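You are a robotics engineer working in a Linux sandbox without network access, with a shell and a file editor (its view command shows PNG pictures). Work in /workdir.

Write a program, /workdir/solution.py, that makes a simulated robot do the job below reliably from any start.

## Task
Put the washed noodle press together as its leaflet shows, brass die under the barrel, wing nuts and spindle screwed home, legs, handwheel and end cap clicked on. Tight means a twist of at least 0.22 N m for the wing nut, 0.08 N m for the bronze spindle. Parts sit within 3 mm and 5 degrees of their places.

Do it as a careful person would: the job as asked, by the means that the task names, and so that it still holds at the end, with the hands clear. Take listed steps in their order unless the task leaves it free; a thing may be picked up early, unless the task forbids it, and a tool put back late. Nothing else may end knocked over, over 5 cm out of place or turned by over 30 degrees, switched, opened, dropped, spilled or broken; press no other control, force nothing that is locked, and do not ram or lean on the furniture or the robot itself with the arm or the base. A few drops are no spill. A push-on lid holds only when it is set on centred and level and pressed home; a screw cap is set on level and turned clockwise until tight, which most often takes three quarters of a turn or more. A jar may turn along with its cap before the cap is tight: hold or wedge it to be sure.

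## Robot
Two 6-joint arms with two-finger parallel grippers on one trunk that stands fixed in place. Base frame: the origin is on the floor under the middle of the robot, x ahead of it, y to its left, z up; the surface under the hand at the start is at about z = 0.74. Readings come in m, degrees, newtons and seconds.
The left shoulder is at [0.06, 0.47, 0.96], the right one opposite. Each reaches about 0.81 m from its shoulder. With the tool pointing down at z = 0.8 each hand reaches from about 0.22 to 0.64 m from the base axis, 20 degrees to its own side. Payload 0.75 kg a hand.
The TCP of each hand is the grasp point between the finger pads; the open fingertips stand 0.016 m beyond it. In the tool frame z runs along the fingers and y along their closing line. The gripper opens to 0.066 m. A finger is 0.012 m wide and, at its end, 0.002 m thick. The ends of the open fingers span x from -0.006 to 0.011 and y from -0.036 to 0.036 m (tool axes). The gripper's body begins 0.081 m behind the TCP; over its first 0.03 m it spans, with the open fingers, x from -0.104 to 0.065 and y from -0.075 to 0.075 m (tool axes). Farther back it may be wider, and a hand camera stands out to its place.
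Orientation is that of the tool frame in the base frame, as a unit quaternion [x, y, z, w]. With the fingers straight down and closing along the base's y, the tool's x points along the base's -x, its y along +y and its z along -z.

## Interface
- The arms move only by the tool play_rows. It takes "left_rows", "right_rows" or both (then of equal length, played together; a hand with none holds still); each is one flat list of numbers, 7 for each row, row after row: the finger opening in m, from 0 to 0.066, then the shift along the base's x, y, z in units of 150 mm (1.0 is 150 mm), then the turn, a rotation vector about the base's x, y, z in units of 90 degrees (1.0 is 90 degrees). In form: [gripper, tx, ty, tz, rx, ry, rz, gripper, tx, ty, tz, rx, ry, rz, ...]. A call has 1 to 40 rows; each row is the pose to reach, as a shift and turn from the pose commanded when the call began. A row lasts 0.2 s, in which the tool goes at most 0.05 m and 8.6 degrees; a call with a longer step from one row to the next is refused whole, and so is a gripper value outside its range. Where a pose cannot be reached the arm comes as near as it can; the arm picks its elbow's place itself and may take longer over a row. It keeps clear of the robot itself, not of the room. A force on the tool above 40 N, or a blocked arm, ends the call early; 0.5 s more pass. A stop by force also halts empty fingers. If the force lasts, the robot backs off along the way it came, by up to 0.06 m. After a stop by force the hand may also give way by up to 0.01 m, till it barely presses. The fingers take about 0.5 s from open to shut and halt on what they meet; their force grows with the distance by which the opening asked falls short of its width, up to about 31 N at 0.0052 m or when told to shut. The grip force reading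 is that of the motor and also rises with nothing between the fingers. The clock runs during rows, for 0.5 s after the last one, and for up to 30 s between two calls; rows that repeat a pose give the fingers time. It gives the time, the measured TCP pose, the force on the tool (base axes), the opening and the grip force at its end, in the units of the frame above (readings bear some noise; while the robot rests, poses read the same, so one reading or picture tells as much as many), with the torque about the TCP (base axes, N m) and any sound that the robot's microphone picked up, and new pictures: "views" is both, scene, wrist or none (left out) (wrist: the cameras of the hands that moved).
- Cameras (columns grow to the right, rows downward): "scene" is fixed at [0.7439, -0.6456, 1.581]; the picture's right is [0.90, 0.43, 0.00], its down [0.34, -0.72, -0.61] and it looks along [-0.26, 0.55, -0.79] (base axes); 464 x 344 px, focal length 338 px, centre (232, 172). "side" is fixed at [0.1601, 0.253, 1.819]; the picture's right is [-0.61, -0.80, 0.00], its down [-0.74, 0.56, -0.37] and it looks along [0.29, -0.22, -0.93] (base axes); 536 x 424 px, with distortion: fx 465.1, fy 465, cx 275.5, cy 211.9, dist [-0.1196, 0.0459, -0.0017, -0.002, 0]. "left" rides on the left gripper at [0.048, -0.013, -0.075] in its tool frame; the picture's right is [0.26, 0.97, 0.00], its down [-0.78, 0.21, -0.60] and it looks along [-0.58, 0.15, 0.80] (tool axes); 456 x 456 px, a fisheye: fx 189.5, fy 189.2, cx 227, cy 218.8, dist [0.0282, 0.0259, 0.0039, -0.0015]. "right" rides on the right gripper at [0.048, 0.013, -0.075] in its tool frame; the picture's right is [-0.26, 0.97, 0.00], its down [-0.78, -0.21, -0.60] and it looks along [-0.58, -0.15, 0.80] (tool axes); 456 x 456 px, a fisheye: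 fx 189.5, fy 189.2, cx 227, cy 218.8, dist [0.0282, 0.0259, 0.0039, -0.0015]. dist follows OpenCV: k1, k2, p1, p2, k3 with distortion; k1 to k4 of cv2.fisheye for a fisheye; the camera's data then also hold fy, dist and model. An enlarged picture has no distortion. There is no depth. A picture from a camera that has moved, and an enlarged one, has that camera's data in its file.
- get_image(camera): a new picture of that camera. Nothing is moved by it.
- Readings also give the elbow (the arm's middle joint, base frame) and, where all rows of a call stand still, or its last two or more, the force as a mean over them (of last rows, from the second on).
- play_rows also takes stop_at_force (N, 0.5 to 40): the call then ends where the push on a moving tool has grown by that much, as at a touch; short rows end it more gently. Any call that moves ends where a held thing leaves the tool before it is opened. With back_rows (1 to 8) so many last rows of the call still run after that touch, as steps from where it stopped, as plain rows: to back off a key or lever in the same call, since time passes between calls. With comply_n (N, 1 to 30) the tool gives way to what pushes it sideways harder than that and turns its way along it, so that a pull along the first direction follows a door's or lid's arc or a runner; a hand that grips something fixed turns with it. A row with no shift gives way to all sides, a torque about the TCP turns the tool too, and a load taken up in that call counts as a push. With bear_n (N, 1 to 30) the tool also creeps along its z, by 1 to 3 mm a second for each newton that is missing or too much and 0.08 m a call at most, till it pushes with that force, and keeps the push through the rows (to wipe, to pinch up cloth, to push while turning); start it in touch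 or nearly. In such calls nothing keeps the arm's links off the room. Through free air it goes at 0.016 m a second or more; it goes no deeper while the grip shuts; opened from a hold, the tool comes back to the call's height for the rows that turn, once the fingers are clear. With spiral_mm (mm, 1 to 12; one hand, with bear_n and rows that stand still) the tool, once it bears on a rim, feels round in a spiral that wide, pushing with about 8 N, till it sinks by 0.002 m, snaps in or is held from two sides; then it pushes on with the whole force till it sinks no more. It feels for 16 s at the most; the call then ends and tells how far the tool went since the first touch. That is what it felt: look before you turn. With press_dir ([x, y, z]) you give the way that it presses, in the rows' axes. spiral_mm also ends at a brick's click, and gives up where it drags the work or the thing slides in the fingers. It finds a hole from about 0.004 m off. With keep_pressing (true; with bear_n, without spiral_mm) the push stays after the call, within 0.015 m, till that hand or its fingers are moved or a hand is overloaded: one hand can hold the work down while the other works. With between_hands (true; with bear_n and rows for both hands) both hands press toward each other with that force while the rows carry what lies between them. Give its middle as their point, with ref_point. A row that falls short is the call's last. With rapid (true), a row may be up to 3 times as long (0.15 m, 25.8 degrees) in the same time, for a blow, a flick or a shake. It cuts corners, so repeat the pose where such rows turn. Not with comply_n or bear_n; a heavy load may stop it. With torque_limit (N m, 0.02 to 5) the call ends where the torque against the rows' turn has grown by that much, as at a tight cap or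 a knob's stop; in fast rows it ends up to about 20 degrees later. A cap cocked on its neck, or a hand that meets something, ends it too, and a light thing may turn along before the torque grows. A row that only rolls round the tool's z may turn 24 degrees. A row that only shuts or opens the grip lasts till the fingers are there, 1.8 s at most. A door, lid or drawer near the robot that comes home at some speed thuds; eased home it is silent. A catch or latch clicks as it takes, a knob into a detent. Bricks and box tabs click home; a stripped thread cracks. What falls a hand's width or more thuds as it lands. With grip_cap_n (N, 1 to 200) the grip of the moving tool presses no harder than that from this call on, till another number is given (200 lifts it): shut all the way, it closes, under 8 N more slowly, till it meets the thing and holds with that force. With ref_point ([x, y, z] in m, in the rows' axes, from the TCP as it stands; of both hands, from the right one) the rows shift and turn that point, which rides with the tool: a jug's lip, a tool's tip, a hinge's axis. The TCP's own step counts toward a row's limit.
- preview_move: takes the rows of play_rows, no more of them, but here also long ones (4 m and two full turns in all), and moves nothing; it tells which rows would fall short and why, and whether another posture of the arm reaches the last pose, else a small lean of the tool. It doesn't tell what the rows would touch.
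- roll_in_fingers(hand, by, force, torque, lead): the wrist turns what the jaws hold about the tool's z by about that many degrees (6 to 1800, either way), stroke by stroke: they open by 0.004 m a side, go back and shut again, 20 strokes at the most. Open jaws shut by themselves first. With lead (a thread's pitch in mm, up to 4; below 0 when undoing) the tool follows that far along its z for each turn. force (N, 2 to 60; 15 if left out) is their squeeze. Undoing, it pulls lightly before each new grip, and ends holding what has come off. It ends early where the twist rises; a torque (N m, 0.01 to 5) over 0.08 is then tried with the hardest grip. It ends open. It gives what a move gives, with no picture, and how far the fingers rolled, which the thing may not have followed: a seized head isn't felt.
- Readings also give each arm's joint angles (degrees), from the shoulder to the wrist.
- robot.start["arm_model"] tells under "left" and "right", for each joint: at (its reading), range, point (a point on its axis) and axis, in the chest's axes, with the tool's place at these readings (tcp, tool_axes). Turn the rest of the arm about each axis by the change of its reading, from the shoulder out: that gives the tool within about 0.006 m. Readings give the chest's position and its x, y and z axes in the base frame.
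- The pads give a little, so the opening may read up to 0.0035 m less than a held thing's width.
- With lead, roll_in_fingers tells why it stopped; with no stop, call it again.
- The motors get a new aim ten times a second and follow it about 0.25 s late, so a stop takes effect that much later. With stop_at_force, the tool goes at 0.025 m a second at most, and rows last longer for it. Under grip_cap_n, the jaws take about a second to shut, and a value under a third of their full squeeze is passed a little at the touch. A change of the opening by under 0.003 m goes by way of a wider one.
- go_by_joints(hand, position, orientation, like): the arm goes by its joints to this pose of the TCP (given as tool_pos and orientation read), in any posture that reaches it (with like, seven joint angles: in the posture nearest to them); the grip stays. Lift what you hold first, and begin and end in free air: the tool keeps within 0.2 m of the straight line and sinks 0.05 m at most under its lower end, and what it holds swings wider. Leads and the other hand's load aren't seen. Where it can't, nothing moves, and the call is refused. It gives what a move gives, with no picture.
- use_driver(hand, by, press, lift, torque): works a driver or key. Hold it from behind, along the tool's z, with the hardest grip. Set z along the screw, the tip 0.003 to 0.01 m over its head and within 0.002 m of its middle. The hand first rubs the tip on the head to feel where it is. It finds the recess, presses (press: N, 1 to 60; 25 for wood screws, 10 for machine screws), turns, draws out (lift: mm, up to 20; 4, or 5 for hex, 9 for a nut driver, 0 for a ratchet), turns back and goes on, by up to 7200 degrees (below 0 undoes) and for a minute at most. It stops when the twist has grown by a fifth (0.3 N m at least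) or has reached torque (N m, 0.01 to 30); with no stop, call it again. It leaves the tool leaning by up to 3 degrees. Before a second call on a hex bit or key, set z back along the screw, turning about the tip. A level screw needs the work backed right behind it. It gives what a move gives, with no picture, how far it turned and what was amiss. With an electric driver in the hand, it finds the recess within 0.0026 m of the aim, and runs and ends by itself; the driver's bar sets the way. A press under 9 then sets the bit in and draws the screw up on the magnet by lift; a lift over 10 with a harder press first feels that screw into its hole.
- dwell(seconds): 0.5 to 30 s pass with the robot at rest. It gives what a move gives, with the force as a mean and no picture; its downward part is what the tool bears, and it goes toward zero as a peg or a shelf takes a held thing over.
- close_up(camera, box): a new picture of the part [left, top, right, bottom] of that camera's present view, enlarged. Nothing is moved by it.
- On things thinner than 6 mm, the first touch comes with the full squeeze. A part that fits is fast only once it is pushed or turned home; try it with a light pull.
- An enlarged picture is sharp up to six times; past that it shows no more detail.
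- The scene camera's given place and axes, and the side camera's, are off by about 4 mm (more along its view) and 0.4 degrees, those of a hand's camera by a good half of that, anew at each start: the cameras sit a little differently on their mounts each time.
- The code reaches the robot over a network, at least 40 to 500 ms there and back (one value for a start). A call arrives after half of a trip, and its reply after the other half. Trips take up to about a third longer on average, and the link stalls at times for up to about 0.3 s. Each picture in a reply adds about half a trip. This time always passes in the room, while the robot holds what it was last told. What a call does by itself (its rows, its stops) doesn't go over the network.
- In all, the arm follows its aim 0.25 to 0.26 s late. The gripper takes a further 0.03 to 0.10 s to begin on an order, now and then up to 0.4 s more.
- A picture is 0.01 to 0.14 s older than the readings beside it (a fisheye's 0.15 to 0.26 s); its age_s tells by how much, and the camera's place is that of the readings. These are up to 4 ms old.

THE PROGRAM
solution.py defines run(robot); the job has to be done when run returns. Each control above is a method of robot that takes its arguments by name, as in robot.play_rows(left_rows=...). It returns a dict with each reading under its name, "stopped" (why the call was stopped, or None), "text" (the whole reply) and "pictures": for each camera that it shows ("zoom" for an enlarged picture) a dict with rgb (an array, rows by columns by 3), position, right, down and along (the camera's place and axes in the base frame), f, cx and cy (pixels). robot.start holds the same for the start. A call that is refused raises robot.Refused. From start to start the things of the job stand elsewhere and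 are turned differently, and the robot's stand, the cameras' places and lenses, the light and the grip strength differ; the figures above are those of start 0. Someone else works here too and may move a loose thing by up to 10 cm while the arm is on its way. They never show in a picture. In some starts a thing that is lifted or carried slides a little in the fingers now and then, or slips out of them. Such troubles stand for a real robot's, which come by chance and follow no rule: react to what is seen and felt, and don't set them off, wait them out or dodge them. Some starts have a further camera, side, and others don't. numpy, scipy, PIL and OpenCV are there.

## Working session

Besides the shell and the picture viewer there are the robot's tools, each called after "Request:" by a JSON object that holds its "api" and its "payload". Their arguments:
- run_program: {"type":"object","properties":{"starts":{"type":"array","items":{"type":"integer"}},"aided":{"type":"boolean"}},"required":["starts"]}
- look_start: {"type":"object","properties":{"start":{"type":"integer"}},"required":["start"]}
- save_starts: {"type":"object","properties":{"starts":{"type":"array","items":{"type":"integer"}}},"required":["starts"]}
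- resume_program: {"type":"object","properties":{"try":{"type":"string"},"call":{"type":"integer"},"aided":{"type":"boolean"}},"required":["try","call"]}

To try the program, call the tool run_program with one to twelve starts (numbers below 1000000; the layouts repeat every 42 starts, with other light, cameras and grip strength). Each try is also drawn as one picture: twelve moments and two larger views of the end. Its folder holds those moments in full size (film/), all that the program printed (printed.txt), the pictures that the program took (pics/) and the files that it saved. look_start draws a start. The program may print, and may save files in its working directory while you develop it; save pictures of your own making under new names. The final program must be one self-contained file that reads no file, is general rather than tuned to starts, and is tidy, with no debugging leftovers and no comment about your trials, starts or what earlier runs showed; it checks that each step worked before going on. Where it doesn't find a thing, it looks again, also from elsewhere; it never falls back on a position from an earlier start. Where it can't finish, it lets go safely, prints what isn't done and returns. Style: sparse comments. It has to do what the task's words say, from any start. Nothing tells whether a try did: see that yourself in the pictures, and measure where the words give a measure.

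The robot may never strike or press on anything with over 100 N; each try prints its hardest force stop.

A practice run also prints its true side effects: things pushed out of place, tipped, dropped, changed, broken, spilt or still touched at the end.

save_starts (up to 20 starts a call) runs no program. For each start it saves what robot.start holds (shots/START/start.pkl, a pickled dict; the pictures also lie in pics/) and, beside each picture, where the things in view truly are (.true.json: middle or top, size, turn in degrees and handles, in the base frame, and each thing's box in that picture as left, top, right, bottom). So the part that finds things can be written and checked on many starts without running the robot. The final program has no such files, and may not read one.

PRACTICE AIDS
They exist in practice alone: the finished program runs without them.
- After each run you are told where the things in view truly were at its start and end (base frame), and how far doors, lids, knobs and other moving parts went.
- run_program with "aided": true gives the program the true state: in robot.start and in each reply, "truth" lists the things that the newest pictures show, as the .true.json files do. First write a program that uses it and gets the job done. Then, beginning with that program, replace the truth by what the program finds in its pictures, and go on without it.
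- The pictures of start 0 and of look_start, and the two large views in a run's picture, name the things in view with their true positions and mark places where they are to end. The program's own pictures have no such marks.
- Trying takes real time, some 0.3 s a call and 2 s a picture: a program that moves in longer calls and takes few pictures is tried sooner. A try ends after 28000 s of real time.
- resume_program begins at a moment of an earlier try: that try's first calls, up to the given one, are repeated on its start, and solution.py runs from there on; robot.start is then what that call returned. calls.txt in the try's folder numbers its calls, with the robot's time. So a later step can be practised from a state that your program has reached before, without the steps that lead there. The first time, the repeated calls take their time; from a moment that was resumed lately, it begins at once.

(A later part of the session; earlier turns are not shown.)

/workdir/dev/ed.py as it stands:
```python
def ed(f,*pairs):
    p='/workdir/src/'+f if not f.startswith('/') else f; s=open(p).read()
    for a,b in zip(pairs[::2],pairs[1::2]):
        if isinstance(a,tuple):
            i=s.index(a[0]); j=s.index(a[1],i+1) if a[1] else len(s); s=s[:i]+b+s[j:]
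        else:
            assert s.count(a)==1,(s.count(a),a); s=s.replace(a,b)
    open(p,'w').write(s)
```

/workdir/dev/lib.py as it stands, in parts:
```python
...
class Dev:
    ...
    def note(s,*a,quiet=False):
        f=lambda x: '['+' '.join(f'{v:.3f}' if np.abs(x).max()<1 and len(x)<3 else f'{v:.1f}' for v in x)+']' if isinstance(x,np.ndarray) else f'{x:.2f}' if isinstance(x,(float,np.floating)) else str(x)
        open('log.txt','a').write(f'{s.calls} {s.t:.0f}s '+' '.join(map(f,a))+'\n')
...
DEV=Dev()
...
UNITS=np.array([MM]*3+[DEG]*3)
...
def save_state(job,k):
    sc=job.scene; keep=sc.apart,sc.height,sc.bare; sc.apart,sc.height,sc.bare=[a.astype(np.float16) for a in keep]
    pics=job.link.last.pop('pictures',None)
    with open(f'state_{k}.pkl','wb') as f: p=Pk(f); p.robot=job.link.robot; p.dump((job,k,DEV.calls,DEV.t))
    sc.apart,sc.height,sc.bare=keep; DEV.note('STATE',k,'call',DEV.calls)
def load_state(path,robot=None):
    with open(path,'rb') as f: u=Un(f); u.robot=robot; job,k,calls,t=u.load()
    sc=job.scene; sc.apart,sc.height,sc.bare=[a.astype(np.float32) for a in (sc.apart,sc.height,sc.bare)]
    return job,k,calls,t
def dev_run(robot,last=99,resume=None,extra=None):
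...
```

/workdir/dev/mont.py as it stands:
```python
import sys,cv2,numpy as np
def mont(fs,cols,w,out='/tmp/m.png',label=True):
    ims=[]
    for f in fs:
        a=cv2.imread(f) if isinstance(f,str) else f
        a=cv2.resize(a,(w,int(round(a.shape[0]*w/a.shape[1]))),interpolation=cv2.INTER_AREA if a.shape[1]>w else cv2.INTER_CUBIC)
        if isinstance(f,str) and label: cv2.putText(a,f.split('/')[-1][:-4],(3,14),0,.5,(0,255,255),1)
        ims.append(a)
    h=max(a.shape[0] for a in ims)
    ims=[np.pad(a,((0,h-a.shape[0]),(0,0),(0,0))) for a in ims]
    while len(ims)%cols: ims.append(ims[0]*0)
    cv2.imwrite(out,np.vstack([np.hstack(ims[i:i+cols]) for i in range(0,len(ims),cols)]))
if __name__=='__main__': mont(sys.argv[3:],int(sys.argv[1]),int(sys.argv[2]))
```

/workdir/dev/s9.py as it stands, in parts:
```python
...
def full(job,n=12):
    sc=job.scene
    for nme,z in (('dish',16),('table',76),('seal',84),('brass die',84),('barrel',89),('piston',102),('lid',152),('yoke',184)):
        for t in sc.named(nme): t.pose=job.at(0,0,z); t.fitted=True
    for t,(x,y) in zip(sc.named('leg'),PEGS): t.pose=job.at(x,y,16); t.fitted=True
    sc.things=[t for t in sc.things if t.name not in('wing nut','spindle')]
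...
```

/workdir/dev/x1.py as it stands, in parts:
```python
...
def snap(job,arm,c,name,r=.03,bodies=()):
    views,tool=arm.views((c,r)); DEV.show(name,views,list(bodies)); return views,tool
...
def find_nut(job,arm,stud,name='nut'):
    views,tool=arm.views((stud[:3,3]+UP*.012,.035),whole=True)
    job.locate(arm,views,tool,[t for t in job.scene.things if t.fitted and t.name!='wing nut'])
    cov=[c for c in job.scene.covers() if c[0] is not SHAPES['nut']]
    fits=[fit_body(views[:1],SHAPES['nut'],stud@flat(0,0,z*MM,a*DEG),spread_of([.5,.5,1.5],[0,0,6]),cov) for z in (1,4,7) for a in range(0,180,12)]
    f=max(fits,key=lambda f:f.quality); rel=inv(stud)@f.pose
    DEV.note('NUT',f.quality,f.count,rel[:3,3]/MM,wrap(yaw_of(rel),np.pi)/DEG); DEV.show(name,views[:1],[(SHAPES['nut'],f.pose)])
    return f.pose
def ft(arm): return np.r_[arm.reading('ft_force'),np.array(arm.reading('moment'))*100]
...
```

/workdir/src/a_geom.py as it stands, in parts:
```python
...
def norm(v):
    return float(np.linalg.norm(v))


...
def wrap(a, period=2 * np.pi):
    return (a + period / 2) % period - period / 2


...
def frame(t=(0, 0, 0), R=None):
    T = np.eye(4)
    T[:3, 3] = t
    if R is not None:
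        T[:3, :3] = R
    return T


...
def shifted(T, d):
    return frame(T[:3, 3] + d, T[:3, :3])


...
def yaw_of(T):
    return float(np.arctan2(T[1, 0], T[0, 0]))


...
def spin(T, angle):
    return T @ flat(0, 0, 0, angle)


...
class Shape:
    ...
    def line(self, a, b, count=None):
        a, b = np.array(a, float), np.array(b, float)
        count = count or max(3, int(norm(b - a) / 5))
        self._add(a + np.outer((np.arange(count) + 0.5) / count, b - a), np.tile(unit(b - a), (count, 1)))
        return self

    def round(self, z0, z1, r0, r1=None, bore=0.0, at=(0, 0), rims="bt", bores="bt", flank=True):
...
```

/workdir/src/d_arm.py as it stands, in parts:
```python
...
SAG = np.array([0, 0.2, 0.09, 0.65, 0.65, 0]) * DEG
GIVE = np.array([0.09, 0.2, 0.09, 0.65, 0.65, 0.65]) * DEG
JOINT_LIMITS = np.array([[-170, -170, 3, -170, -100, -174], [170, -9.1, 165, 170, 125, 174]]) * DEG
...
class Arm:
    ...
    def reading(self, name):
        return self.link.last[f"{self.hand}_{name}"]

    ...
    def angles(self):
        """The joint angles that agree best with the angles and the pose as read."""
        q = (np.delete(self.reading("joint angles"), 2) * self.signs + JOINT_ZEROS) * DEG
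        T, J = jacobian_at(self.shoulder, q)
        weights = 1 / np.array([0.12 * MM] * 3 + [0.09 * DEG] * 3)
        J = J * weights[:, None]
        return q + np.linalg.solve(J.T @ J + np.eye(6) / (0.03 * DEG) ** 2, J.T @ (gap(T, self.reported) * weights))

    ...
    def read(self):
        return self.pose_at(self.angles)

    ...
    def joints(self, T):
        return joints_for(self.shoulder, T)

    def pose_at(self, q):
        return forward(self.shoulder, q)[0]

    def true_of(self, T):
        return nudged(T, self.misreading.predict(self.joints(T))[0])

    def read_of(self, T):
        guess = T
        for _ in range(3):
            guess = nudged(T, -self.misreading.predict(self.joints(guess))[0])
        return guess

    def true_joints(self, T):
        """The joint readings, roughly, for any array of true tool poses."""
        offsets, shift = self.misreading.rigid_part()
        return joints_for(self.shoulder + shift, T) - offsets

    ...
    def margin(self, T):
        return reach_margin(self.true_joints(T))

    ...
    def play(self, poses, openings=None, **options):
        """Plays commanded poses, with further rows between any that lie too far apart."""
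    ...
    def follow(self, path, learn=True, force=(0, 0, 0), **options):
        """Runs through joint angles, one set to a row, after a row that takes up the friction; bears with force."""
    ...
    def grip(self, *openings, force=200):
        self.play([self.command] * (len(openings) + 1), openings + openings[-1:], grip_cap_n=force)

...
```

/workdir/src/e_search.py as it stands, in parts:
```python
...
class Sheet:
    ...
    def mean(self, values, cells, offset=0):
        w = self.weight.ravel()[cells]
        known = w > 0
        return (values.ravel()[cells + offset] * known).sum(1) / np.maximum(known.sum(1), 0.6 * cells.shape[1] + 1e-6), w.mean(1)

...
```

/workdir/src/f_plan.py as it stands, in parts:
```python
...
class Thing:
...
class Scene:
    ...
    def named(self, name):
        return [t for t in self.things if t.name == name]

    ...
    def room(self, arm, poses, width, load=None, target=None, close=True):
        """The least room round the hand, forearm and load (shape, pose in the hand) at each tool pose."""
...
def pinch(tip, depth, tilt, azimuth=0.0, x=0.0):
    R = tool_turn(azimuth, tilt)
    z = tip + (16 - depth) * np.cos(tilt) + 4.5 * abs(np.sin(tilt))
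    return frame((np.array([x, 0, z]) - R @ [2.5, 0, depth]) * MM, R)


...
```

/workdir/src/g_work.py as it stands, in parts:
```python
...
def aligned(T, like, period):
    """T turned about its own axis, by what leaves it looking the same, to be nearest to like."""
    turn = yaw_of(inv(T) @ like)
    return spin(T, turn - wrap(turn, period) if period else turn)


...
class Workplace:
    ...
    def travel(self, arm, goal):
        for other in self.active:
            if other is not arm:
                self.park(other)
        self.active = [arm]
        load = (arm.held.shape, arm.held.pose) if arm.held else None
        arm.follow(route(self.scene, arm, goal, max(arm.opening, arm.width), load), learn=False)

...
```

```bash
cd /workdir/dev; export OMP_NUM_THREADS=1; python3 - <<'E'
import json,glob,numpy as np
for s in range(20):
    t=json.load(open(glob.glob(f'/workdir/shots/{s}/pics/*scene*.true.json')[0]))
    t=t if isinstance(t,list) else t.get('things',t)
    b=[x for x in t if 'base' in x['name']]
    if b:
        c=np.array(b[0]['centre'][:2]); a=np.radians(b[0]['yaw']); 
        st=__import__('pickle').load(open(f'/workdir/shots/{s}/start.pkl','rb'))
        sh=[np.array(st['arm_model'][h]['point'][1])+np.array(st['chest position']) for h in('left','right')]
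        R=np.array([[np.cos(a),-np.sin(a)],[np.sin(a),np.cos(a)]])
        print(s,c,b[0]['yaw'],np.round(sh[0],3),np.round(sh[1],3), [round(min(np.linalg.norm(c+R@[.03,y]-p[:2]) for p in sh),3) for y in(-.058,0,.058)])
E
cat s7.py
```

```text
0 [ 0.539 -0.014] 6.0 [0.06 0.47 0.96] [ 0.06 -0.47  0.96] [np.float64(0.653), np.float64(0.685), np.float64(0.657)]
1 [0.526 0.01 ] 8.0 [0.06 0.47 0.96] [ 0.06 -0.47  0.96] [np.float64(0.66), np.float64(0.673), np.float64(0.63)]
2 [0.524 0.028] -94.0 [0.06 0.47 0.96] [ 0.06 -0.47  0.96] [np.float64(0.618), np.float64(0.658), np.float64(0.697)]
3 [0.509 0.003] -88.0 [0.06 0.47 0.96] [ 0.06 -0.47  0.96] [np.float64(0.59), np.float64(0.632), np.float64(0.675)]
4 [ 0.459 -0.004] -92.0 [0.06 0.47 0.96] [ 0.06 -0.47  0.96] [np.float64(0.555), np.float64(0.59), np.float64(0.63)]
5 [0.531 0.041] -14.0 [0.06 0.47 0.96] [ 0.06 -0.47  0.96] [np.float64(0.661), np.float64(0.664), np.float64(0.639)]
6 [ 0.529 -0.041] 11.0 [0.06 0.47 0.96] [ 0.06 -0.47  0.96] [np.float64(0.634), np.float64(0.661), np.float64(0.662)]
7 [ 0.516 -0.012] -2.0 [0.06 0.47 0.96] [ 0.06 -0.47  0.96] [np.float64(0.627), np.float64(0.667), np.float64(0.647)]
8 [0.54 0.03] 9.0 [0.06 0.47 0.96] [ 0.06 -0.47  0.96] [np.float64(0.685), np.float64(0.67), np.float64(0.627)]
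9 [ 0.558 -0.051] -179.0 [0.06 0.47 0.96] [ 0.06 -0.47  0.96] [np.float64(0.658), np.float64(0.628), np.float64(0.591)]
10 [ 0.521 -0.001] -91.0 [0.06 0.47 0.96] [ 0.06 -0.47  0.96] [np.float64(0.596), np.float64(0.636), np.float64(0.679)]
11 [0.536 0.001] 86.0 [0.06 0.47 0.96] [ 0.06 -0.47  0.96] [np.float64(0.695), np.float64(0.649), np.float64(0.605)]
12 [ 0.499 -0.002] -96.0 [0.06 0.47 0.96] [ 0.06 -0.47  0.96] [np.float64(0.583), np.float64(0.618), np.float64(0.656)]
13 [ 0.495 -0.058] -90.0 [0.06 0.47 0.96] [ 0.06 -0.47  0.96] [np.float64(0.537), np.float64(0.579), np.float64(0.624)]
14 [ 0.584 -0.016] -97.0 [0.06 0.47 0.96] [ 0.06 -0.47  0.96] [np.float64(0.633), np.float64(0.671), np.float64(0.713)]
15 [0.469 0.113] -94.0 [0.06 0.47 0.96] [ 0.06 -0.47  0.96] [np.float64(0.518), np.float64(0.561), np.float64(0.607)]
16 [0.495 0.142] -90.0 [0.06 0.47 0.96] [ 0.06 -0.47  0.96] [np.float64(0.52), np.float64(0.563), np.float64(0.609)]
17 [ 0.495 -0.008] -90.0 [0.06 0.47 0.96] [ 0.06 -0.47  0.96] [np.float64(0.573), np.float64(0.613), np.float64(0.656)]
18 [ 0.481 -0.004] -5.0 [0.06 0.47 0.96] [ 0.06 -0.47  0.96] [np.float64(0.603), np.float64(0.647), np.float64(0.619)]
19 [0.514 0.095] 19.0 [0.06 0.47 0.96] [ 0.06 -0.47  0.96] [np.float64(0.654), np.float64(0.605), np.float64(0.558)]
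from s3 import truth_bodies
from lib import *
class FR:
    Refused=KeyError
def fake(s):
    D=pickle.load(open(f'/workdir/runs/012_start{s}/survey.pkl','rb')); r=FR(); r.start=D['start']; job=Job(r)
    groups={c:[View(p) for p in ps[1:]] for c,ps in D['fixed'].items()}
    q={a.hand:a.joints(frame([.2,sg*.66,1.06],tool_turn(sg*.93,0))) for a,sg in zip(job.arms,(1,-1))}
    for vs in groups.values():
        for v in vs: v.blockers=[b for a in job.arms for b in arm_bodies(a.shoulder,q[a.hand])]
    assert job.find_base(groups); miss=job.find_all(list(groups.values()),.64)
    print(s,'missing',miss,{h:round(np.arctan2(*(T[:2,3]-SH[h][:2])[::-1])/DEG) for h,T in job.parks.items()},end=' ')
    for w in D['wrist']:
        job.link.last.update(w['last']); arm=job.arms[w['h']=='right']; tool=arm.true_of(arm.read); v=View(w['pics'][0]); v.pose=tool@arm.mount; v.blockers=hand_bodies(tool,arm.width,.0015)
        T=job.locate(arm,[v],tool,job.scene.things); print('X' if T is None else f'{norm(gap(tool,T)[:3])/MM:.0f}/{norm(gap(tool,T)[3:])/DEG:.1f}',end=' ')
    print(); job.link.robot=r; save_state(job,f'f{s}')
if __name__=='__main__':
    os.makedirs('/workdir/dev/fake',exist_ok=True); os.chdir('/workdir/dev/fake')
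    for s in sys.argv[1].split(','): fake(int(s))
```

```bash
cd /workdir/dev; export OMP_NUM_THREADS=1; cat > /tmp/e1.py <<'E'
from ed import ed
ed('d_arm.py','GIVE = np.array([0.09, 0.2, 0.09, 0.65, 0.65, 0.65]) * DEG','GIVE = np.array([0.37, 0.2, 0.1, 0.6, 0.65, 4.5]) * DEG')
E
PYTHONPATH=. python3 /tmp/e1.py
cat > s10.py <<'E'
from s9 import *
def table(job,arm,P,tip,depth,width):
    az=np.arctan2(*(P[:2,3]-arm.shoulder[:2])[::-1])+np.arange(-80,81,4)*DEG
    for tilt in np.arange(35,76,5):
        T=np.array([frame(P[:3,3])@pinch(tip,depth,tilt*DEG,a) for a in az]); m=arm.margin(T); r=job.scene.room(arm,T,width)
        q=arm.true_joints(T)/DEG
        print(f'{tilt:3d}',''.join(('R' if qq[2]<15 else 'B' if qq[4]<12 else 'F' if abs(qq[3])>105 else 'x') if a<.004 else 'c' if b<.005 else '-' if a<.012 else '=' for a,b,qq in zip(m,r,q)))
for s,x,k in ((0,58,0),(14,-58,0),(7,58,0)):
    job=load_state(f'state_f{s}.pkl')[0]; full(job)
    job.scene.things.append(Thing(KINDS['wing nut'],job.at(-x,0,198)))
    for k in (0,1):
        print(s,k,norm((job.at(x,0,198)[:3,3]-job.arms[k].shoulder)[:2])); table(job,job.arms[k],job.at(x,0,198),4.5,10,.05)
E
python3 s10.py
```

```text
0 0 0.6968006144044535
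 35 RRRRRRRRRRRRRRRRRRRRRRRRRRRRRRRRRRRRRRRRR
 40 RRRRRRRRRRRRRRRRx--------RRRRRRRRRRRRRRRR
 45 RRRRRRRRRRRRR--===========--RRRRRRRRRRRRR
 50 RRRRRRRRRRR--==============cccRRRRRRRRRRR
 55 RRRRRRRRRR-===============cccccRRRRRRRRRR
 60 RRRRRRRRR-=========---===cccccccRRRRRRRRR
 65 RRRRRRRRR=========-BBB-==cccccccRRRRRRRRR
 70 RRRRRRRR-=========FBBBFccccccccccRRRRRRRR
 75 RRRRRRRR-=======FFFFFFFFFFcccccccRRRRRRRR
0 1 0.7219870446391816
 35 RRRRRRRRRRRRRRRRRRRRRRRRRRRRRRRRRRRRRRRRR
 40 RRRRRRRRRRRRRRRRRRRRRRRRRRRRRRRRRRRRRRRRR
 45 RRRRRRRRRRRRRRRRRRRxxxRRRRRRRRRRRRRRRRRRR
 50 RRRRRRRRRRRRRRRc-=======--RRRRRRRRRRRRRRR
 55 RRRRRRRRRRRRRcccc==========-RRRRRRRRRRRRR
 60 RRRRRRRRRRRRcccccc==========-RRRRRRRRRRRR
 65 RRRRRRRRRRRccccccccBBB-======-RRRRRRRRRRR
 70 RRRRRRRRRRcccccccccBBB-=======-RRRRRRRRRR
 75 RRRRRRRRRRccccccFFFBBBFF======-RRRRRRRRRR
14 0 0.71253117806147
 35 RRRRRRRRRRRRRRRRRRRRRRRRRRRRRRRRRRRRRRRRR
 40 RRRRRRRRRRRRRRRRRR-----xRRRRRRRRRRRRRRRRR
 45 RRRRRRRRRRRRRR--=========--RRRRRRRRRRRRRR
 50 RRRRRRRRRRRR-===============-RRRRRRRRRRRR
 55 RRRRRRRRRRR-=================-xRRRRRRRRRR
 60 RRRRRRRRRR-========---========-RRRRRRRRRR
 65 RRRRRRRRR-========-BBB--=======-RRRRRRRRR
 70 RRRRRRRRR=========BBBB--========xRRRRRRRR
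 75 RRRRRRRR-======-FFFFFFFFF=======-RRRRRRRR
14 1 0.7588228532790317
 35 RRRRRRRRRRRRRRRRRRRRRRRRRRRRRRRRRRRRRRRRR
 40 RRRRRRRRRRRRRRRRRRRRRRRRRRRRRRRRRRRRRRRRR
 45 RRRRRRRRRRRRRRRRRRRRRRRRRRRRRRRRRRRRRRRRR
 50 RRRRRRRRRRRRRRRRRRRRRRRRRRRRRRRRRRRRRRRRR
 55 RRRRRRRRRRRRRRRRRRRxxxRRRRRRRRRRRRRRRRRRR
 60 RRRRRRRRRRRRRRRx--=====--xRRRRRRRRRRRRRRR
 65 RRRRRRRRRRRRRR-=====--====-RRRRRRRRRRRRRR
 70 RRRRRRRRRRRRR-====-BBBccccccRRRRRRRRRRRRR
 75 RRRRRRRRRRRRx=====-BBBcccccccRRRRRRRRRRRR
7 0 0.6834200940414332
 35 RRRRRRRRRRRRRRR----===----RRRRRRRRRRRRRRR
 40 RRRRRRRRRRRR--=============--RRRRRRRRRRRR
 45 RRRRRRRRRR-===================-RRRRRRRRRR
 50 RRRRRRRRR-===============cccccccRRRRRRRRR
 55 RRRRRRRR-================ccccccc-RRRRRRRR
 60 RRRRRRRx==========-BBB-ccccccccccRRRRRRRR
 65 RRRRRRR-=========-BBBBBcccccccccccRRRRRRR
 70 RRRRRRR==========FFBBBFFccccccccccRRRRRRR
 75 RRRRRR-========FFFFFFFFFFFccccccccxRRRRRR
7 1 0.7110378122812917
 35 RRRRRRRRRRRRRRRRRRRRRRRRRRRRRRRRRRRRRRRRR
 40 RRRRRRRRRRRRRRRRRx-----RRRRRRRRRRRRRRRRRR
 45 RRRRRRRRRRRRRR--=========--RRRRRRRRRRRRRR
 50 RRRRRRRRRRRRcc==============-RRRRRRRRRRRR
 55 RRRRRRRRRRxcccc==============-RRRRRRRRRRR
 60 RRRRRRRRRxcccccc===---========-RRRRRRRRRR
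 65 RRRRRRRRRccccccc==-BBB-========-RRRRRRRRR
 70 RRRRRRRRxcccccccccBBBBF=========RRRRRRRRR
 75 RRRRRRRRccccccccFFFFFFFFF-======-RRRRRRRR
```

```bash
cd /workdir; cat >> dev/x1.py <<'E'
def swing(job,arm,c,tip,depth,width,tilt,most=999,margin=.01):
    az=np.arctan2(*(c[:2]-arm.shoulder[:2])[::-1])+np.arange(140,-141,-4)*DEG
    T=np.array([frame(c)@pinch(tip,depth,tilt,a) for a in az]); ok=arm.margin(T)>margin
    ok[ok]=job.scene.room(arm,T[ok],width)>.005
    runs=[[k for k,_ in g] for v,g in itertools.groupby(enumerate(ok),lambda e:e[1]) if v]; run=max(runs,key=len)
    n=min(len(run),int(most/4)+1); i=(len(run)-n)//2
    return az[run[i]],az[run[i+n-1]]
def rolllag(arm): return (arm.joints(arm.command)-arm.angles)[5]/DEG
def mz(arm): return float(np.array(arm.reading('moment'))@arm.read[:3,2])
E
cat > solution.py <<'E'
import sys; sys.path.insert(0,'/workdir/dev')
from x1 import *
def exp(job):
    arm=job.arms[0]
    stud=min((job.at(x,0,198) for x in (-58,58)),key=lambda T:norm(T[:3,3]-arm.shoulder)); c=stud[:3,3]
    th=[t for t in job.scene.named('wing nut') if t.fitted][0]
    job.scene.things.remove(th)
    tilt=45*DEG; W=.052
    pose=lambda a,up=0: frame(c+up*UP)@pinch(5,10,tilt,a)
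    A=swing(job,arm,c,5,10,W,tilt,120); DEV.note('range',np.array(A)/DEG)
    mid=np.mean(A); arm.opening=W
    job.scene.things.append(th)
    job.travel(arm,pose(mid,.035)); th.pose=find_nut(job,arm,stud)
    arm.line(arm.read_of(pose(mid,.008)),arm.read_of(pose(mid,.002)))
    def arc(a,b): return [arm.joints(arm.read_of(pose(u))) for u in np.linspace(a,b,int(abs(a-b)/(7.5*DEG))+2)[1:]]
    a=mid
    for b in (mid,A[1],A[0]):
        if b!=a: arm.follow(arc(a,b))
        a=b; th.pose=find_nut(job,arm,stud)
    total=0; hits=0
    for n in range(60):
        a1,a0=(mid+30*DEG,mid-30*DEG) if n<8 else A
        arm.follow(arc(a,a1),learn=False); a=a1
        if n<10 or n%3==0: th.pose=find_nut(job,arm,stud)
        ph=wrap(a1+np.pi/2-yaw_of(th.pose),np.pi)/DEG
        d0=gap(arm.read_of(pose(a1)),arm.read)/UNITS
        arm.grip(0.,force=18); w=arm.width/MM; l0,m0=rolllag(arm),mz(arm)
        stop=''
        try: arm.follow(arc(a1,a0),learn=False,torque_limit=.25,force=-UP*(3 if n<4 else 0)); a=a0
        except Setback as e:
            stop=str(e)[30:130]; z=arm.true_of(arm.read)[:3,2]; a=a1+wrap(np.arctan2(z[1],z[0])-a1)
        total+=a1-a
        DEV.note('STROKE',n,'phase',ph,'w',w,arm.width/MM,'turn',(a1-a)/DEG,'total',total/2/np.pi,'lag',l0,rolllag(arm),'mz',m0,mz(arm),d0[:3],gap(arm.read_of(pose(a)),arm.read)[:3]/MM,ft(arm),stop)
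        if n in(1,2,3,9,10) or stop: snap(job,arm,c+UP*.012,'held',.05)
        arm.grip(W)
        hits=hits+1 if 'torque' in stop or 'twist' in stop else 0
        if hits>=3 or total>9*2*np.pi: break
    th.pose=find_nut(job,arm,stud)
    arm.line(arm.read_of(pose(a,.035)),learn=False); th.pose=find_nut(job,arm,stud)
    save_state(job,'n3')
def run(robot):
    dev_run(robot,last=0,resume='/workdir/runs/017_start15/state_n.pkl',extra=exp)
E
```

```text
(no output)
```

Request:
{"api": "resume_program", "payload": {"try": "017_start15", "call": 496}}

```text
start 15: the program ran to its end; ended at 1303 s after 212 calls; force stops 0; side effects: none; picture: runs/022_start15/film.png
truly, at the start (base frame, m): green press base middle [0.469, 0.113, 0.756], turned -94.0 degrees; white catch dish middle [0.347, 0.425, 0.754], turned -103.0 degrees; press table middle [0.57, 0.36, 0.807], turned -91.0 degrees; brass die middle [0.292, 0.081, 0.749], turned -92.0 degrees; black die middle [0.327, -0.153, 0.749], turned -159.0 degrees; white die middle [0.303, -0.058, 0.749], turned 63.0 degrees; orange seal middle [0.32, 0.159, 0.752], turned -90.0 degrees; steel barrel middle [0.343, 0.296, 0.775], turned -106.0 degrees; cream piston middle [0.442, -0.154, 0.778], turned -88.0 degrees; blue barrel lid middle [0.502, -0.069, 0.748], turned 13.0 degrees; green yoke middle [0.611, -0.132, 0.747], turned -87.0 degrees; steel leg middle [0.443, 0.438, 0.775], turned -57.0 degrees; steel leg middle [0.48, 0.313, 0.775], turned -88.0 degrees; steel leg middle [0.457, 0.374, 0.775], turned 135.0 degrees; steel leg middle [0.438, 0.323, 0.775], turned 37.0 degrees; wing nut middle [0.312, -0.286, 0.749], turned -117.0 degrees
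truly, at the end (base frame, m): green press base middle [0.47, 0.113, 0.756], turned -94.0 degrees; white catch dish middle [0.501, 0.11, 0.77], turned 151.0 degrees; press table middle [0.5, 0.11, 0.883], turned -95.0 degrees; black die middle [0.327, -0.153, 0.749], turned -159.0 degrees; white die middle [0.303, -0.058, 0.749], turned 63.0 degrees; orange seal middle [0.5, 0.11, 0.826], turned -85.0 degrees; steel barrel middle [0.5, 0.11, 0.864], turned -80.0 degrees; blue barrel lid middle [0.5, 0.11, 0.901], turned -2.0 degrees; green yoke middle [0.5, 0.11, 0.931], turned -95.0 degrees; steel leg middle [0.47, 0.193, 0.792], turned -82.0 degrees; steel leg middle [0.542, 0.188, 0.792], turned 120.0 degrees; steel leg middle [0.458, 0.034, 0.792], turned -28.0 degrees; wing nut middle [0.312, -0.286, 0.749], turned -117.0 degrees; wing nut middle [0.505, 0.168, 0.947], turned -5.0 degrees; bronze spindle middle [0.337, -0.226, 0.779], turned -79.0 degrees; red handwheel middle [0.502, -0.254, 0.749], turned -86.0 degrees
ok calls 708 t 1302 real 667 cpu 49
```

```bash
cd /workdir; grep -v locate runs/022_start15/log.txt | cut -c1-260
```

```text
496 780s range [25.7 -94.3]
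500 786s NUT 0.43 184 [-0.1 1.0 6.4] -60.31
504 792s NUT 0.43 186 [-0.4 -0.8 7.5] -61.03
508 798s NUT 0.45 183 [0.6 -0.4 7.4] -62.43
512 805s NUT 0.44 148 [-0.7 0.1 7.6] -62.56
516 810s NUT 0.35 149 [0.2 -0.1 7.8] -58.95
518 818s STROKE 0 phase 58.70 w 16.30 16.30 turn 60.00 total 0.17 lag -0.36 0.10 mz 0.03 -0.00 [-0.5 -1.2 0.7] [0.1 -0.6 1.4] [-13.4 5.9 3.9 2.0 -27.0 26.0] 
523 824s NUT 0.43 183 [0.1 -0.1 7.3] 53.39
525 832s STROKE 1 phase -53.65 w 15.80 15.80 turn 60.00 total 0.33 lag -0.34 0.30 mz 0.02 0.07 [0.8 -0.9 0.7] [0.6 -1.9 0.5] [-11.2 3.2 3.9 10.0 -29.0 21.0] 
532 839s NUT 0.44 181 [0.3 -0.8 8.1] -4.08
534 846s STROKE 2 phase 3.83 w 37.10 36.90 turn 60.00 total 0.50 lag -0.43 0.40 mz 0.01 0.06 [1.1 -1.1 -1.0] [0.3 -1.6 -0.5] [-7.0 1.4 2.6 10.0 -31.0 24.0] 
541 854s NUT 0.34 157 [0.1 0.1 7.1] -52.36
543 862s STROKE 3 phase 52.11 w 16.00 16.00 turn 60.00 total 0.67 lag -0.17 -0.39 mz -0.04 0.05 [0.7 -1.4 -1.2] [0.4 -1.0 -0.2] [-11.5 3.5 2.5 9.0 -23.0 18.0] 
550 870s NUT 0.42 183 [0.0 -0.2 6.6] 53.27
552 877s STROKE 4 phase -53.53 w 16.10 16.10 turn 60.00 total 0.83 lag -0.27 0.41 mz 0.04 0.11 [-0.0 -0.6 -0.7] [0.3 -1.2 0.7] [-11.6 4.1 -0.1 13.0 -32.0 19.0] 
557 882s NUT 0.44 187 [0.4 -0.8 7.5] -4.38
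559 888s STROKE 5 phase 4.13 w 37.30 37.20 turn 60.00 total 1.00 lag 0.04 -0.09 mz -0.05 0.18 [0.4 -0.9 -1.3] [0.0 -0.9 -0.1] [-10.6 2.6 0.2 19.0 -41.0 21.0] 
564 894s NUT 0.38 155 [-0.0 0.4 6.4] -52.36
566 902s STROKE 6 phase 52.10 w 16.00 16.00 turn 60.00 total 1.17 lag 0.30 0.32 mz -0.08 0.10 [0.1 -0.9 -1.0] [-0.4 -0.4 -0.0] [-12.2 4.9 0.5 15.0 -31.0 21.0] 
571 907s NUT 0.43 183 [0.0 0.1 6.0] 53.26
573 916s STROKE 7 phase -53.52 w 16.20 16.20 turn 60.00 total 1.33 lag 0.31 0.72 mz -0.10 0.12 [-0.2 -0.6 -0.1] [0.6 -0.1 0.5] [-11.6 4.1 -0.2 16.0 -31.0 18.0] 
578 923s NUT 0.47 185 [0.2 -0.4 5.0] 5.79
580 933s STROKE 8 phase 23.96 w 35.60 16.20 turn 120.00 total 1.67 lag -0.25 0.04 mz 0.08 -0.03 [0.1 -1.1 -1.1] [0.3 -0.1 -1.5] [-13.2 3.7 0.3 -16.0 -20.0 24.0] 
585 941s NUT 0.52 184 [0.2 -0.2 5.7] 25.12
587 952s STROKE 9 phase 4.63 w 37.20 37.20 turn 120.00 total 2.00 lag -0.40 0.03 mz 0.06 0.08 [-0.4 -0.2 -1.2] [0.5 1.2 -1.4] [-15.4 5.4 0.4 -9.0 -36.0 25.0] 
593 966s STROKE 10 phase 4.63 w 16.10 16.10 turn 120.00 total 2.33 lag -0.21 0.14 mz 0.01 0.02 [-0.2 -1.0 -0.5] [0.3 1.1 -0.9] [-13.3 4.8 0.0 -8.0 -24.0 21.0] 
599 981s STROKE 11 phase 4.63 w 16.10 16.10 turn 120.00 total 2.67 lag 0.20 0.24 mz -0.06 0.03 [-0.6 -0.5 -1.4] [-0.0 0.2 -1.5] [-15.5 5.2 0.5 -16.0 -28.0 24.0] 
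604 988s NUT 0.51 186 [0.3 -0.2 4.4] 24.10
606 998s STROKE 12 phase 5.65 w 37.10 36.60 turn 120.00 total 3.00 lag 0.09 0.03 mz 0.00 0.08 [0.7 -1.4 -1.2] [-0.7 -0.9 -1.4] [-15.4 5.0 -0.5 -7.0 -37.0 26.0] 
610 1010s STROKE 13 phase 5.65 w 16.10 16.10 turn 120.00 total 3.33 lag -0.13 0.24 mz -0.04 -0.04 [-0.5 -0.6 -0.8] [0.2 0.6 -1.3] [-13.9 3.8 0.4 -8.0 -24.0 29.0] 
614 1026s STROKE 14 phase 5.65 w 16.20 16.20 turn 120.00 total 3.67 lag -0.35 0.23 mz -0.01 0.02 [-0.5 -0.7 -1.0] [0.5 0.5 -0.8] [-13.1 4.5 0.2 -10.0 -25.0 22.0] 
619 1034s NUT 0.49 181 [0.2 0.1 1.8] 24.46
621 1045s STROKE 15 phase 5.29 w 37.30 37.20 turn 120.00 total 4.00 lag -0.04 -0.06 mz 0.05 0.07 [-1.1 -0.5 -1.3] [0.7 1.2 -1.0] [-15.1 6.4 1.1 -13.0 -39.0 29.0] 
625 1059s STROKE 16 phase 5.29 w 15.90 15.90 turn 120.00 total 4.33 lag -0.07 -0.06 mz -0.02 0.03 [-0.3 -0.2 -0.8] [0.5 1.3 -1.9] [-14.6 5.6 -0.2 -5.0 -31.0 27.0] 
629 1072s STROKE 17 phase 5.29 w 16.10 16.10 turn 120.00 total 4.67 lag -0.16 -0.07 mz -0.03 -0.01 [-0.2 -1.3 -1.6] [0.3 0.5 -0.9] [-15.0 3.3 -0.3 -5.0 -26.0 27.0] 
634 1080s NUT 0.47 178 [0.4 -0.2 0.6] 23.96
636 1088s STROKE 18 phase 5.79 w 37.00 37.00 turn 120.00 total 5.00 lag -0.17 0.15 mz -0.04 -0.01 [0.4 -1.2 -0.2] [0.5 -0.1 -1.2] [-14.8 3.5 -0.3 -12.0 -26.0 27.0] 
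640 1104s STROKE 19 phase 5.79 w 16.20 16.20 turn 120.00 total 5.33 lag -0.22 0.14 mz -0.06 -0.04 [-0.2 -1.5 -0.5] [0.3 0.9 -1.9] [-13.2 3.9 -0.5 -16.0 -19.0 25.0] 
644 1117s STROKE 20 phase 5.79 w 15.70 15.70 turn 120.00 total 5.67 lag -0.32 0.14 mz -0.05 -0.06 [-0.0 -0.7 0.2] [0.5 0.7 -0.6] [-15.5 5.4 -0.1 -9.0 -19.0 28.0] 
649 1125s NUT 0.46 174 [0.6 -0.9 0.5] 23.64
651 1136s STROKE 21 phase 6.11 w 37.10 16.60 turn 120.00 total 6.00 lag -0.12 0.54 mz 0.10 -0.14 [-0.2 -1.1 -1.4] [0.6 0.5 -1.7] [-14.0 3.0 -0.6 -7.0 -19.0 39.0] 
655 1150s STROKE 22 phase 6.11 w 19.30 24.20 turn 120.00 total 6.33 lag 0.03 1.04 mz -0.18 -0.39 [0.1 -0.7 -0.9] [4.5 11.0 -0.4] [-18.8 14.6 2.9 -3.0 -2.0 56.0] 
659 1164s STROKE 23 phase 6.11 w 16.30 23.90 turn 120.00 total 6.67 lag -0.26 1.14 mz -0.09 -0.36 [-0.3 -1.3 -0.8] [3.2 10.3 -0.3] [-19.5 14.2 2.3 -5.0 1.0 49.0] 
664 1171s NUT 0.36 155 [0.3 -0.4 0.3] -82.38
666 1183s STROKE 24 phase -67.87 w 16.20 24.10 turn 120.00 total 7.00 lag -0.28 1.24 mz 0.11 -0.37 [-0.5 -0.6 -0.6] [2.2 10.3 -0.6] [-18.0 13.3 3.2 6.0 2.0 49.0] 
670 1198s STROKE 25 phase -67.87 w 16.40 24.80 turn 120.00 total 7.33 lag -0.19 0.84 mz 0.04 -0.27 [-0.5 -1.0 -1.0] [3.0 9.9 -0.3] [-18.1 12.8 3.0 9.0 -4.0 41.0] 
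674 1212s STROKE 26 phase -67.87 w 16.80 24.60 turn 120.00 total 7.67 lag -0.28 0.64 mz -0.00 -0.27 [-0.9 -1.1 -1.4] [4.1 9.9 -0.3] [-17.7 13.4 2.8 -3.0 2.0 36.0] 
679 1219s NUT 0.37 163 [-0.0 -0.3 0.1] -87.43
681 1230s STROKE 27 phase -62.82 w 16.90 24.70 turn 120.00 total 8.00 lag -0.29 0.74 mz 0.10 -0.30 [-0.0 -1.2 -1.3] [3.8 9.7 -0.6] [-18.2 13.7 2.1 0.0 -2.0 43.0] 
685 1245s STROKE 28 phase -62.82 w 17.30 24.80 turn 120.00 total 8.33 lag -0.24 0.74 mz -0.01 -0.13 [-0.1 -1.0 -1.9] [3.7 9.5 -0.0] [-13.8 10.9 1.4 0.0 -8.0 26.0] 
689 1260s STROKE 29 phase -62.82 w 17.40 26.00 turn 120.00 total 8.67 lag -0.44 0.44 mz 0.07 -0.14 [0.2 -0.7 -0.6] [3.4 9.6 0.1] [-17.9 13.0 2.6 -10.0 -12.0 32.0] 
694 1267s NUT 0.39 165 [0.1 -0.3 0.1] -89.27
696 1278s STROKE 30 phase -60.98 w 17.30 26.00 turn 120.00 total 9.00 lag -0.24 0.43 mz 0.07 -0.10 [-0.9 -0.8 -0.9] [3.9 9.4 -0.1] [-9.6 10.4 4.7 13.0 15.0 -1.0] 
700 1293s STROKE 31 phase -60.98 w 17.70 26.00 turn 120.00 total 9.33 lag -0.43 0.85 mz 0.07 -0.23 [-0.1 -1.4 -0.3] [4.2 9.3 0.4] [-16.6 13.6 2.4 -5.0 -5.0 37.0] 
704 1296s NUT 0.48 147 [1.5 0.7 -0.6] 89.62
708 1302s NUT 0.49 182 [-0.5 -0.3 0.8] -86.26
708 1302s STATE n3 call 708
```

```bash
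cd /workdir; cat > solution.py <<'E'
import sys; sys.path.insert(0,'/workdir/dev')
from x1 import *
def exp(job):
    arm=job.arms[0]
    stud=min((job.at(x,0,198) for x in (-58,58)),key=lambda T:norm(T[:3,3]-arm.shoulder)); c=stud[:3,3]
    th=[t for t in job.scene.named('wing nut') if t.fitted][0]
    def grip_at(g,force,prefer):
        T=min((spin(frame(c,th.pose[:3,:3]),a)@g for a in (0,np.pi)),key=lambda T:abs(arm.true_joints(T)[5]-prefer*DEG))
        arm.opening=.056; job.travel(arm,shifted(T,.025*UP)); th.pose=find_nut(job,arm,stud)
        T=frame(c,aligned(th.pose,T@inv(g),np.pi)[:3,:3])@g
        arm.line(arm.read_of(shifted(T,.003*UP)),arm.read_of(T)); arm.grip(0.,force=force); DEV.note('width',arm.width/MM,arm.reading('gripper_force'),mz(arm)); return T
    def turn(steps):
        base=arm.joints(arm.command); q0=arm.angles[5]; line=[]
        for a in steps:
            cq=base.copy(); cq[5]+=a*DEG
            try: arm.play([arm.pose_at(cq)])
            except Setback as e: line.append('STOP'); break
            line.append(f'{(arm.angles[5]-q0)/DEG:.0f}:{arm.reading("moment")[2]:.2f}/{rolllag(arm):.1f}/w{arm.width/MM:.0f}')
            if 'crack' in job.link.sounds: break
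        DEV.note('TURN',*line)
    def off(T):
        arm.grip(.056); arm.line(shifted(arm.read,.025*UP),learn=False)
    tipg=pinch(4,10,0,np.pi/2); hub=pinch(4,10,0,0)
    T=grip_at(tipg,200,0); turn([-2,-4,-6,-9,-12,-16,-20,-30,-40,-60,-90,-80,-60,-50,-40,-35,-30,-25,-20,-15,-10,-5]); off(T)
    T=grip_at(hub,12,0); turn([3,6,10,15,20,25,30]); off(T)
    T=grip_at(hub,18,0); turn([3,6,10,15,20,25,30]); off(T)
    T=grip_at(hub,200,0); turn([3,6,10,15,20,25,30]); off(T)
    T=grip_at(tipg,18,0); turn([2,4,6,9,12,16,20,25]); off(T)
    T=grip_at(tipg,200,0); turn([2,4,6,9,12,16,20,25]); off(T)
    T=grip_at(hub,200,-20); turn([10,20,30,35,40,45,50,55,60,70,80,90,100]); off(T)
    th.pose=find_nut(job,arm,stud)
def run(robot):
    dev_run(robot,last=0,resume='/workdir/runs/022_start15/state_n3.pkl',extra=exp)
E
```

```text
(no output)
```

Request:
{"api": "resume_program", "payload": {"try": "022_start15", "call": 708}}

```text
start 15: the program ran to its end; ended at 1470 s after 116 calls; force stops 0; side effects: none; picture: runs/023_start15/film.png
truly, at the start (base frame, m): green press base middle [0.469, 0.113, 0.756], turned -94.0 degrees; white catch dish middle [0.347, 0.425, 0.754], turned -103.0 degrees; press table middle [0.57, 0.36, 0.807], turned -91.0 degrees; brass die middle [0.292, 0.081, 0.749], turned -92.0 degrees; black die middle [0.327, -0.153, 0.749], turned -159.0 degrees; white die middle [0.303, -0.058, 0.749], turned 63.0 degrees; orange seal middle [0.32, 0.159, 0.752], turned -90.0 degrees; steel barrel middle [0.343, 0.296, 0.775], turned -106.0 degrees; cream piston middle [0.442, -0.154, 0.778], turned -88.0 degrees; blue barrel lid middle [0.502, -0.069, 0.748], turned 13.0 degrees; green yoke middle [0.611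, -0.132, 0.747], turned -87.0 degrees; steel leg middle [0.443, 0.438, 0.775], turned -57.0 degrees; steel leg middle [0.48, 0.313, 0.775], turned -88.0 degrees; steel leg middle [0.457, 0.374, 0.775], turned 135.0 degrees; steel leg middle [0.438, 0.323, 0.775], turned 37.0 degrees; wing nut middle [0.312, -0.286, 0.749], turned -117.0 degrees
truly, at the end (base frame, m): green press base middle [0.47, 0.113, 0.756], turned -94.0 degrees; white catch dish middle [0.501, 0.111, 0.77], turned 151.0 degrees; press table middle [0.499, 0.112, 0.883], turned -94.0 degrees; black die middle [0.327, -0.153, 0.749], turned -159.0 degrees; white die middle [0.303, -0.058, 0.749], turned 63.0 degrees; orange seal middle [0.499, 0.112, 0.826], turned -83.0 degrees; steel barrel middle [0.499, 0.112, 0.864], turned -78.0 degrees; blue barrel lid middle [0.5, 0.112, 0.901], turned -3.0 degrees; green yoke middle [0.498, 0.111, 0.931], turned -94.0 degrees; steel leg middle [0.47, 0.193, 0.792], turned -82.0 degrees; steel leg middle [0.541, 0.188, 0.792], turned 121.0 degrees; steel leg middle [0.458, 0.034, 0.792], turned -28.0 degrees; wing nut middle [0.312, -0.286, 0.749], turned -117.0 degrees; wing nut middle [0.503, 0.169, 0.947], turned 2.0 degrees; bronze spindle middle [0.337, -0.226, 0.779], turned -79.0 degrees; red handwheel middle [0.502, -0.254, 0.749], turned -86.0 degrees
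ok calls 824 t 1469 real 184 cpu 16
```

```bash
cd /workdir; grep -v locate runs/023_start15/log.txt | cut -c1-460
```

```text
712 1310s NUT 0.42 190 [-0.0 0.4 0.9] -38.02
714 1320s width 0.00 25.60 0.01
721 1326s   >> left hand out of reach, approached as far as the arm can: row 1 (row 1: joint 5 at its end (1 is at the shoulder); short by 0.002 m and 4.0 degrees)
721 1326s TURN -1:-0.24/47.7/w0 -2:-0.11/46.1/w0 -2:-0.21/45.0/w0 -4:-0.21/43.3/w0 -5:-0.21/41.3/w0 -5:-0.20/37.6/w0 STOP
727 1337s NUT 0.49 169 [-0.2 0.7 1.6] -35.34
729 1345s width 17.20 9.60 0.03
736 1351s TURN 2:0.14/1.1/w17 5:0.12/1.3/w17 9:0.06/1.2/w17 15:0.07/1.0/w17 19:0.05/1.1/w17 25:0.06/1.0/w16 29:0.16/1.7/w16
742 1358s NUT 0.49 176 [0.4 0.7 1.7] -35.10
744 1365s width 17.30 16.30 -0.04
751 1371s TURN 2:0.15/1.4/w17 6:0.16/1.2/w17 9:0.15/1.3/w17 15:0.10/1.2/w17 20:0.08/1.1/w16 25:0.14/1.2/w16 29:0.28/1.9/w16
757 1379s NUT 0.50 173 [0.0 0.7 1.8] -35.07
759 1385s width 16.90 32.70 0.01
766 1391s TURN 2:0.28/2.0/w17 5:0.20/1.8/w17 9:0.21/1.4/w17 15:0.10/1.2/w16 20:0.06/1.0/w16 25:0.14/1.2/w16 29:0.34/2.2/w16
772 1401s NUT 0.47 166 [-0.9 0.3 2.0] -38.92
774 1408s width 36.90 15.90 -0.01
782 1415s TURN 1:0.29/1.7/w37 2:0.34/1.9/w37 5:0.36/1.6/w37 7:0.30/1.9/w37 11:0.25/1.7/w37 15:0.21/1.3/w37 19:0.13/1.1/w36 24:0.08/0.9/w35
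788 1422s NUT 0.48 166 [-0.9 0.3 2.0] -38.80
790 1428s width 36.70 33.20 0.01
798 1434s TURN 0:0.47/2.3/w37 2:0.52/2.5/w37 4:0.59/2.8/w37 7:0.61/2.9/w37 10:0.44/2.3/w37 14:0.34/1.9/w37 19:0.25/1.5/w36 24:0.10/1.1/w35
804 1446s NUT 0.50 168 [0.7 0.7 1.6] -36.25
806 1452s width 16.80 33.20 0.02
819 1465s   >> stopped in row 2 (left hand): the arm was blocked; the commanded pose is now the measured one
819 1465s TURN 9:0.21/1.7/w17 19:0.07/1.2/w16 29:0.34/2.1/w16 33:0.36/2.3/w16 38:0.47/2.5/w16 42:0.62/3.2/w17 46:0.98/4.2/w17 51:1.07/4.8/w17 56:1.20/5.1/w18 65:1.43/6.0/w18 74:1.71/6.9/w18 83:1.99/7.9/w18 STOP
824 1469s NUT 0.45 173 [-0.9 0.4 1.6] -87.61
```

```bash
cd /workdir; head -c 1500 runs/023_start15/calls.txt; echo; echo ...; wc -l runs/023_start15/calls.txt runs/022_start15/calls.txt; sed -n '700,716p' runs/023_start15/calls.txt | cut -c1-200; echo; sed -n '645,662p' runs/022_start15/calls.txt | cut -c1-200; echo; sed -n '645,662p' runs/023_start15/calls.txt | cut -c1-200; ls runs/023_start15/pics | head -5; cat runs/023_start15/printed.txt | head
```

```text
1 0.9 s go_by_joints
2 1.8 s go_by_joints
3 6.6 s play_rows
4 12.0 s play_rows
5 12.1 s close_up
6 12.3 s close_up
7 12.4 s close_up
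8 12.6 s close_up
9 12.8 s close_up
10 13.0 s close_up
11 13.2 s close_up
12 13.3 s close_up
13 13.5 s close_up
14 13.7 s close_up
15 13.9 s close_up
16 14.0 s close_up
17 36.5 s play_rows
18 37.6 s dwell
19 37.8 s get_image
20 41.4 s play_rows
21 42.6 s dwell
22 42.7 s get_image
23 46.9 s play_rows
24 48.1 s dwell
25 48.1 s get_image
26 53.8 s play_rows
27 60.6 s play_rows
28 61.7 s dwell
29 61.9 s get_image
30 65.5 s play_rows
31 66.7 s dwell
32 66.8 s get_image
33 71.7 s play_rows
34 72.9 s dwell
35 73.0 s get_image
36 77.5 s play_rows
37 85.3 s play_rows
38 86.5 s dwell
39 86.6 s close_up
40 89.8 s play_rows
41 91.0 s dwell
42 91.0 s close_up
43 92.4 s play_rows
44 94.0 s play_rows
45 96.3 s play_rows
46 97.5 s dwell
47 97.5 s close_up
48 106.7 s play_rows
49 107.5 s play_rows
50 108.7 s dwell
51 108.8 s close_up
52 109.0 s get_image
53 110.5 s play_rows
54 111.8 s dwell
55 111.9 s close_up
56 112.1 s get_image
57 113.6 s play_rows
58 114.8 s dwell
59 114.9 s close_up
60 115.1 s get_image
61 116.8 s play_rows
62 118.1 s play_rows
63 119.1 s play_rows
64 120.7 s play_rows
65 122.5 s play_rows
66 123.9 s play_rows
67 125.4 s play_rows
68 126.6 s dwell
69 126.7 s close_up
70 126.9 s get_image
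71 128.4 s play_rows
72 131.5 s play_rows
73 132.7 s dwell
74 132.8 s close_up
75 133.0 s get_image
76 140.2 s play_rows
77 141.3 s dwell
78 141.4 s close
...
  824 runs/023_start15/calls.txt
  708 runs/022_start15/calls.txt
 1532 total
700 1291.2 s play_rows
701 1292.6 s play_rows
702 1293.8 s dwell
703 1294.0 s close_up
704 1294.1 s get_image
705 1298.7 s play_rows
706 1299.9 s dwell
707 1300.0 s close_up
708 1300.2 s get_image
709 1309.0 s play_rows
710 1310.2 s dwell
711 1310.3 s close_up
712 1310.5 s get_image
713 1318.7 s play_rows
714 1320.1 s play_rows
715 1320.9 s play_rows
716 1321.9 s play_rows

645 1119.5 s play_rows
646 1123.7 s play_rows
647 1124.9 s dwell
648 1125.0 s close_up
649 1125.2 s get_image
650 1128.8 s play_rows
651 1135.9 s play_rows
652 1138.0 s play_rows
653 1142.2 s play_rows
654 1144.6 s play_rows
655 1150.2 s play_rows
656 1152.2 s play_rows
657 1156.5 s play_rows
658 1159.1 s play_rows
659 1163.9 s play_rows
660 1166.0 s play_rows
661 1170.2 s play_rows
662 1171.4 s dwell

645 1127.7 s play_rows
646 1132.2 s play_rows
647 1133.4 s dwell
648 1133.5 s close_up
649 1133.7 s get_image
650 1138.9 s play_rows
651 1143.2 s play_rows
652 1144.4 s play_rows
653 1148.6 s play_rows
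654 1151.7 s play_rows
655 1156.5 s play_rows
656 1157.7 s play_rows
657 1162.0 s play_rows
658 1165.2 s play_rows
659 1170.3 s play_rows
660 1171.7 s play_rows
661 1176.0 s play_rows
662 1177.2 s dwell
771_left.json
771_left.png
774_zoom.json
774_zoom.png
775_left.json
ok calls 824 t 1469 real 184 cpu 16
```

```bash
cd /workdir; python3 dev/mont.py 3 480 runs/022_start15/dbg/0708_nut0.jpg runs/023_start15/dbg/0712_nut0.jpg runs/023_start15/dbg/0727_nut0.jpg runs/023_start15/dbg/0804_nut0.jpg runs/023_start15/dbg/0824_nut0.jpg runs/022_start15/dbg/0679_nut0.jpg
```

```text
(no output)
```

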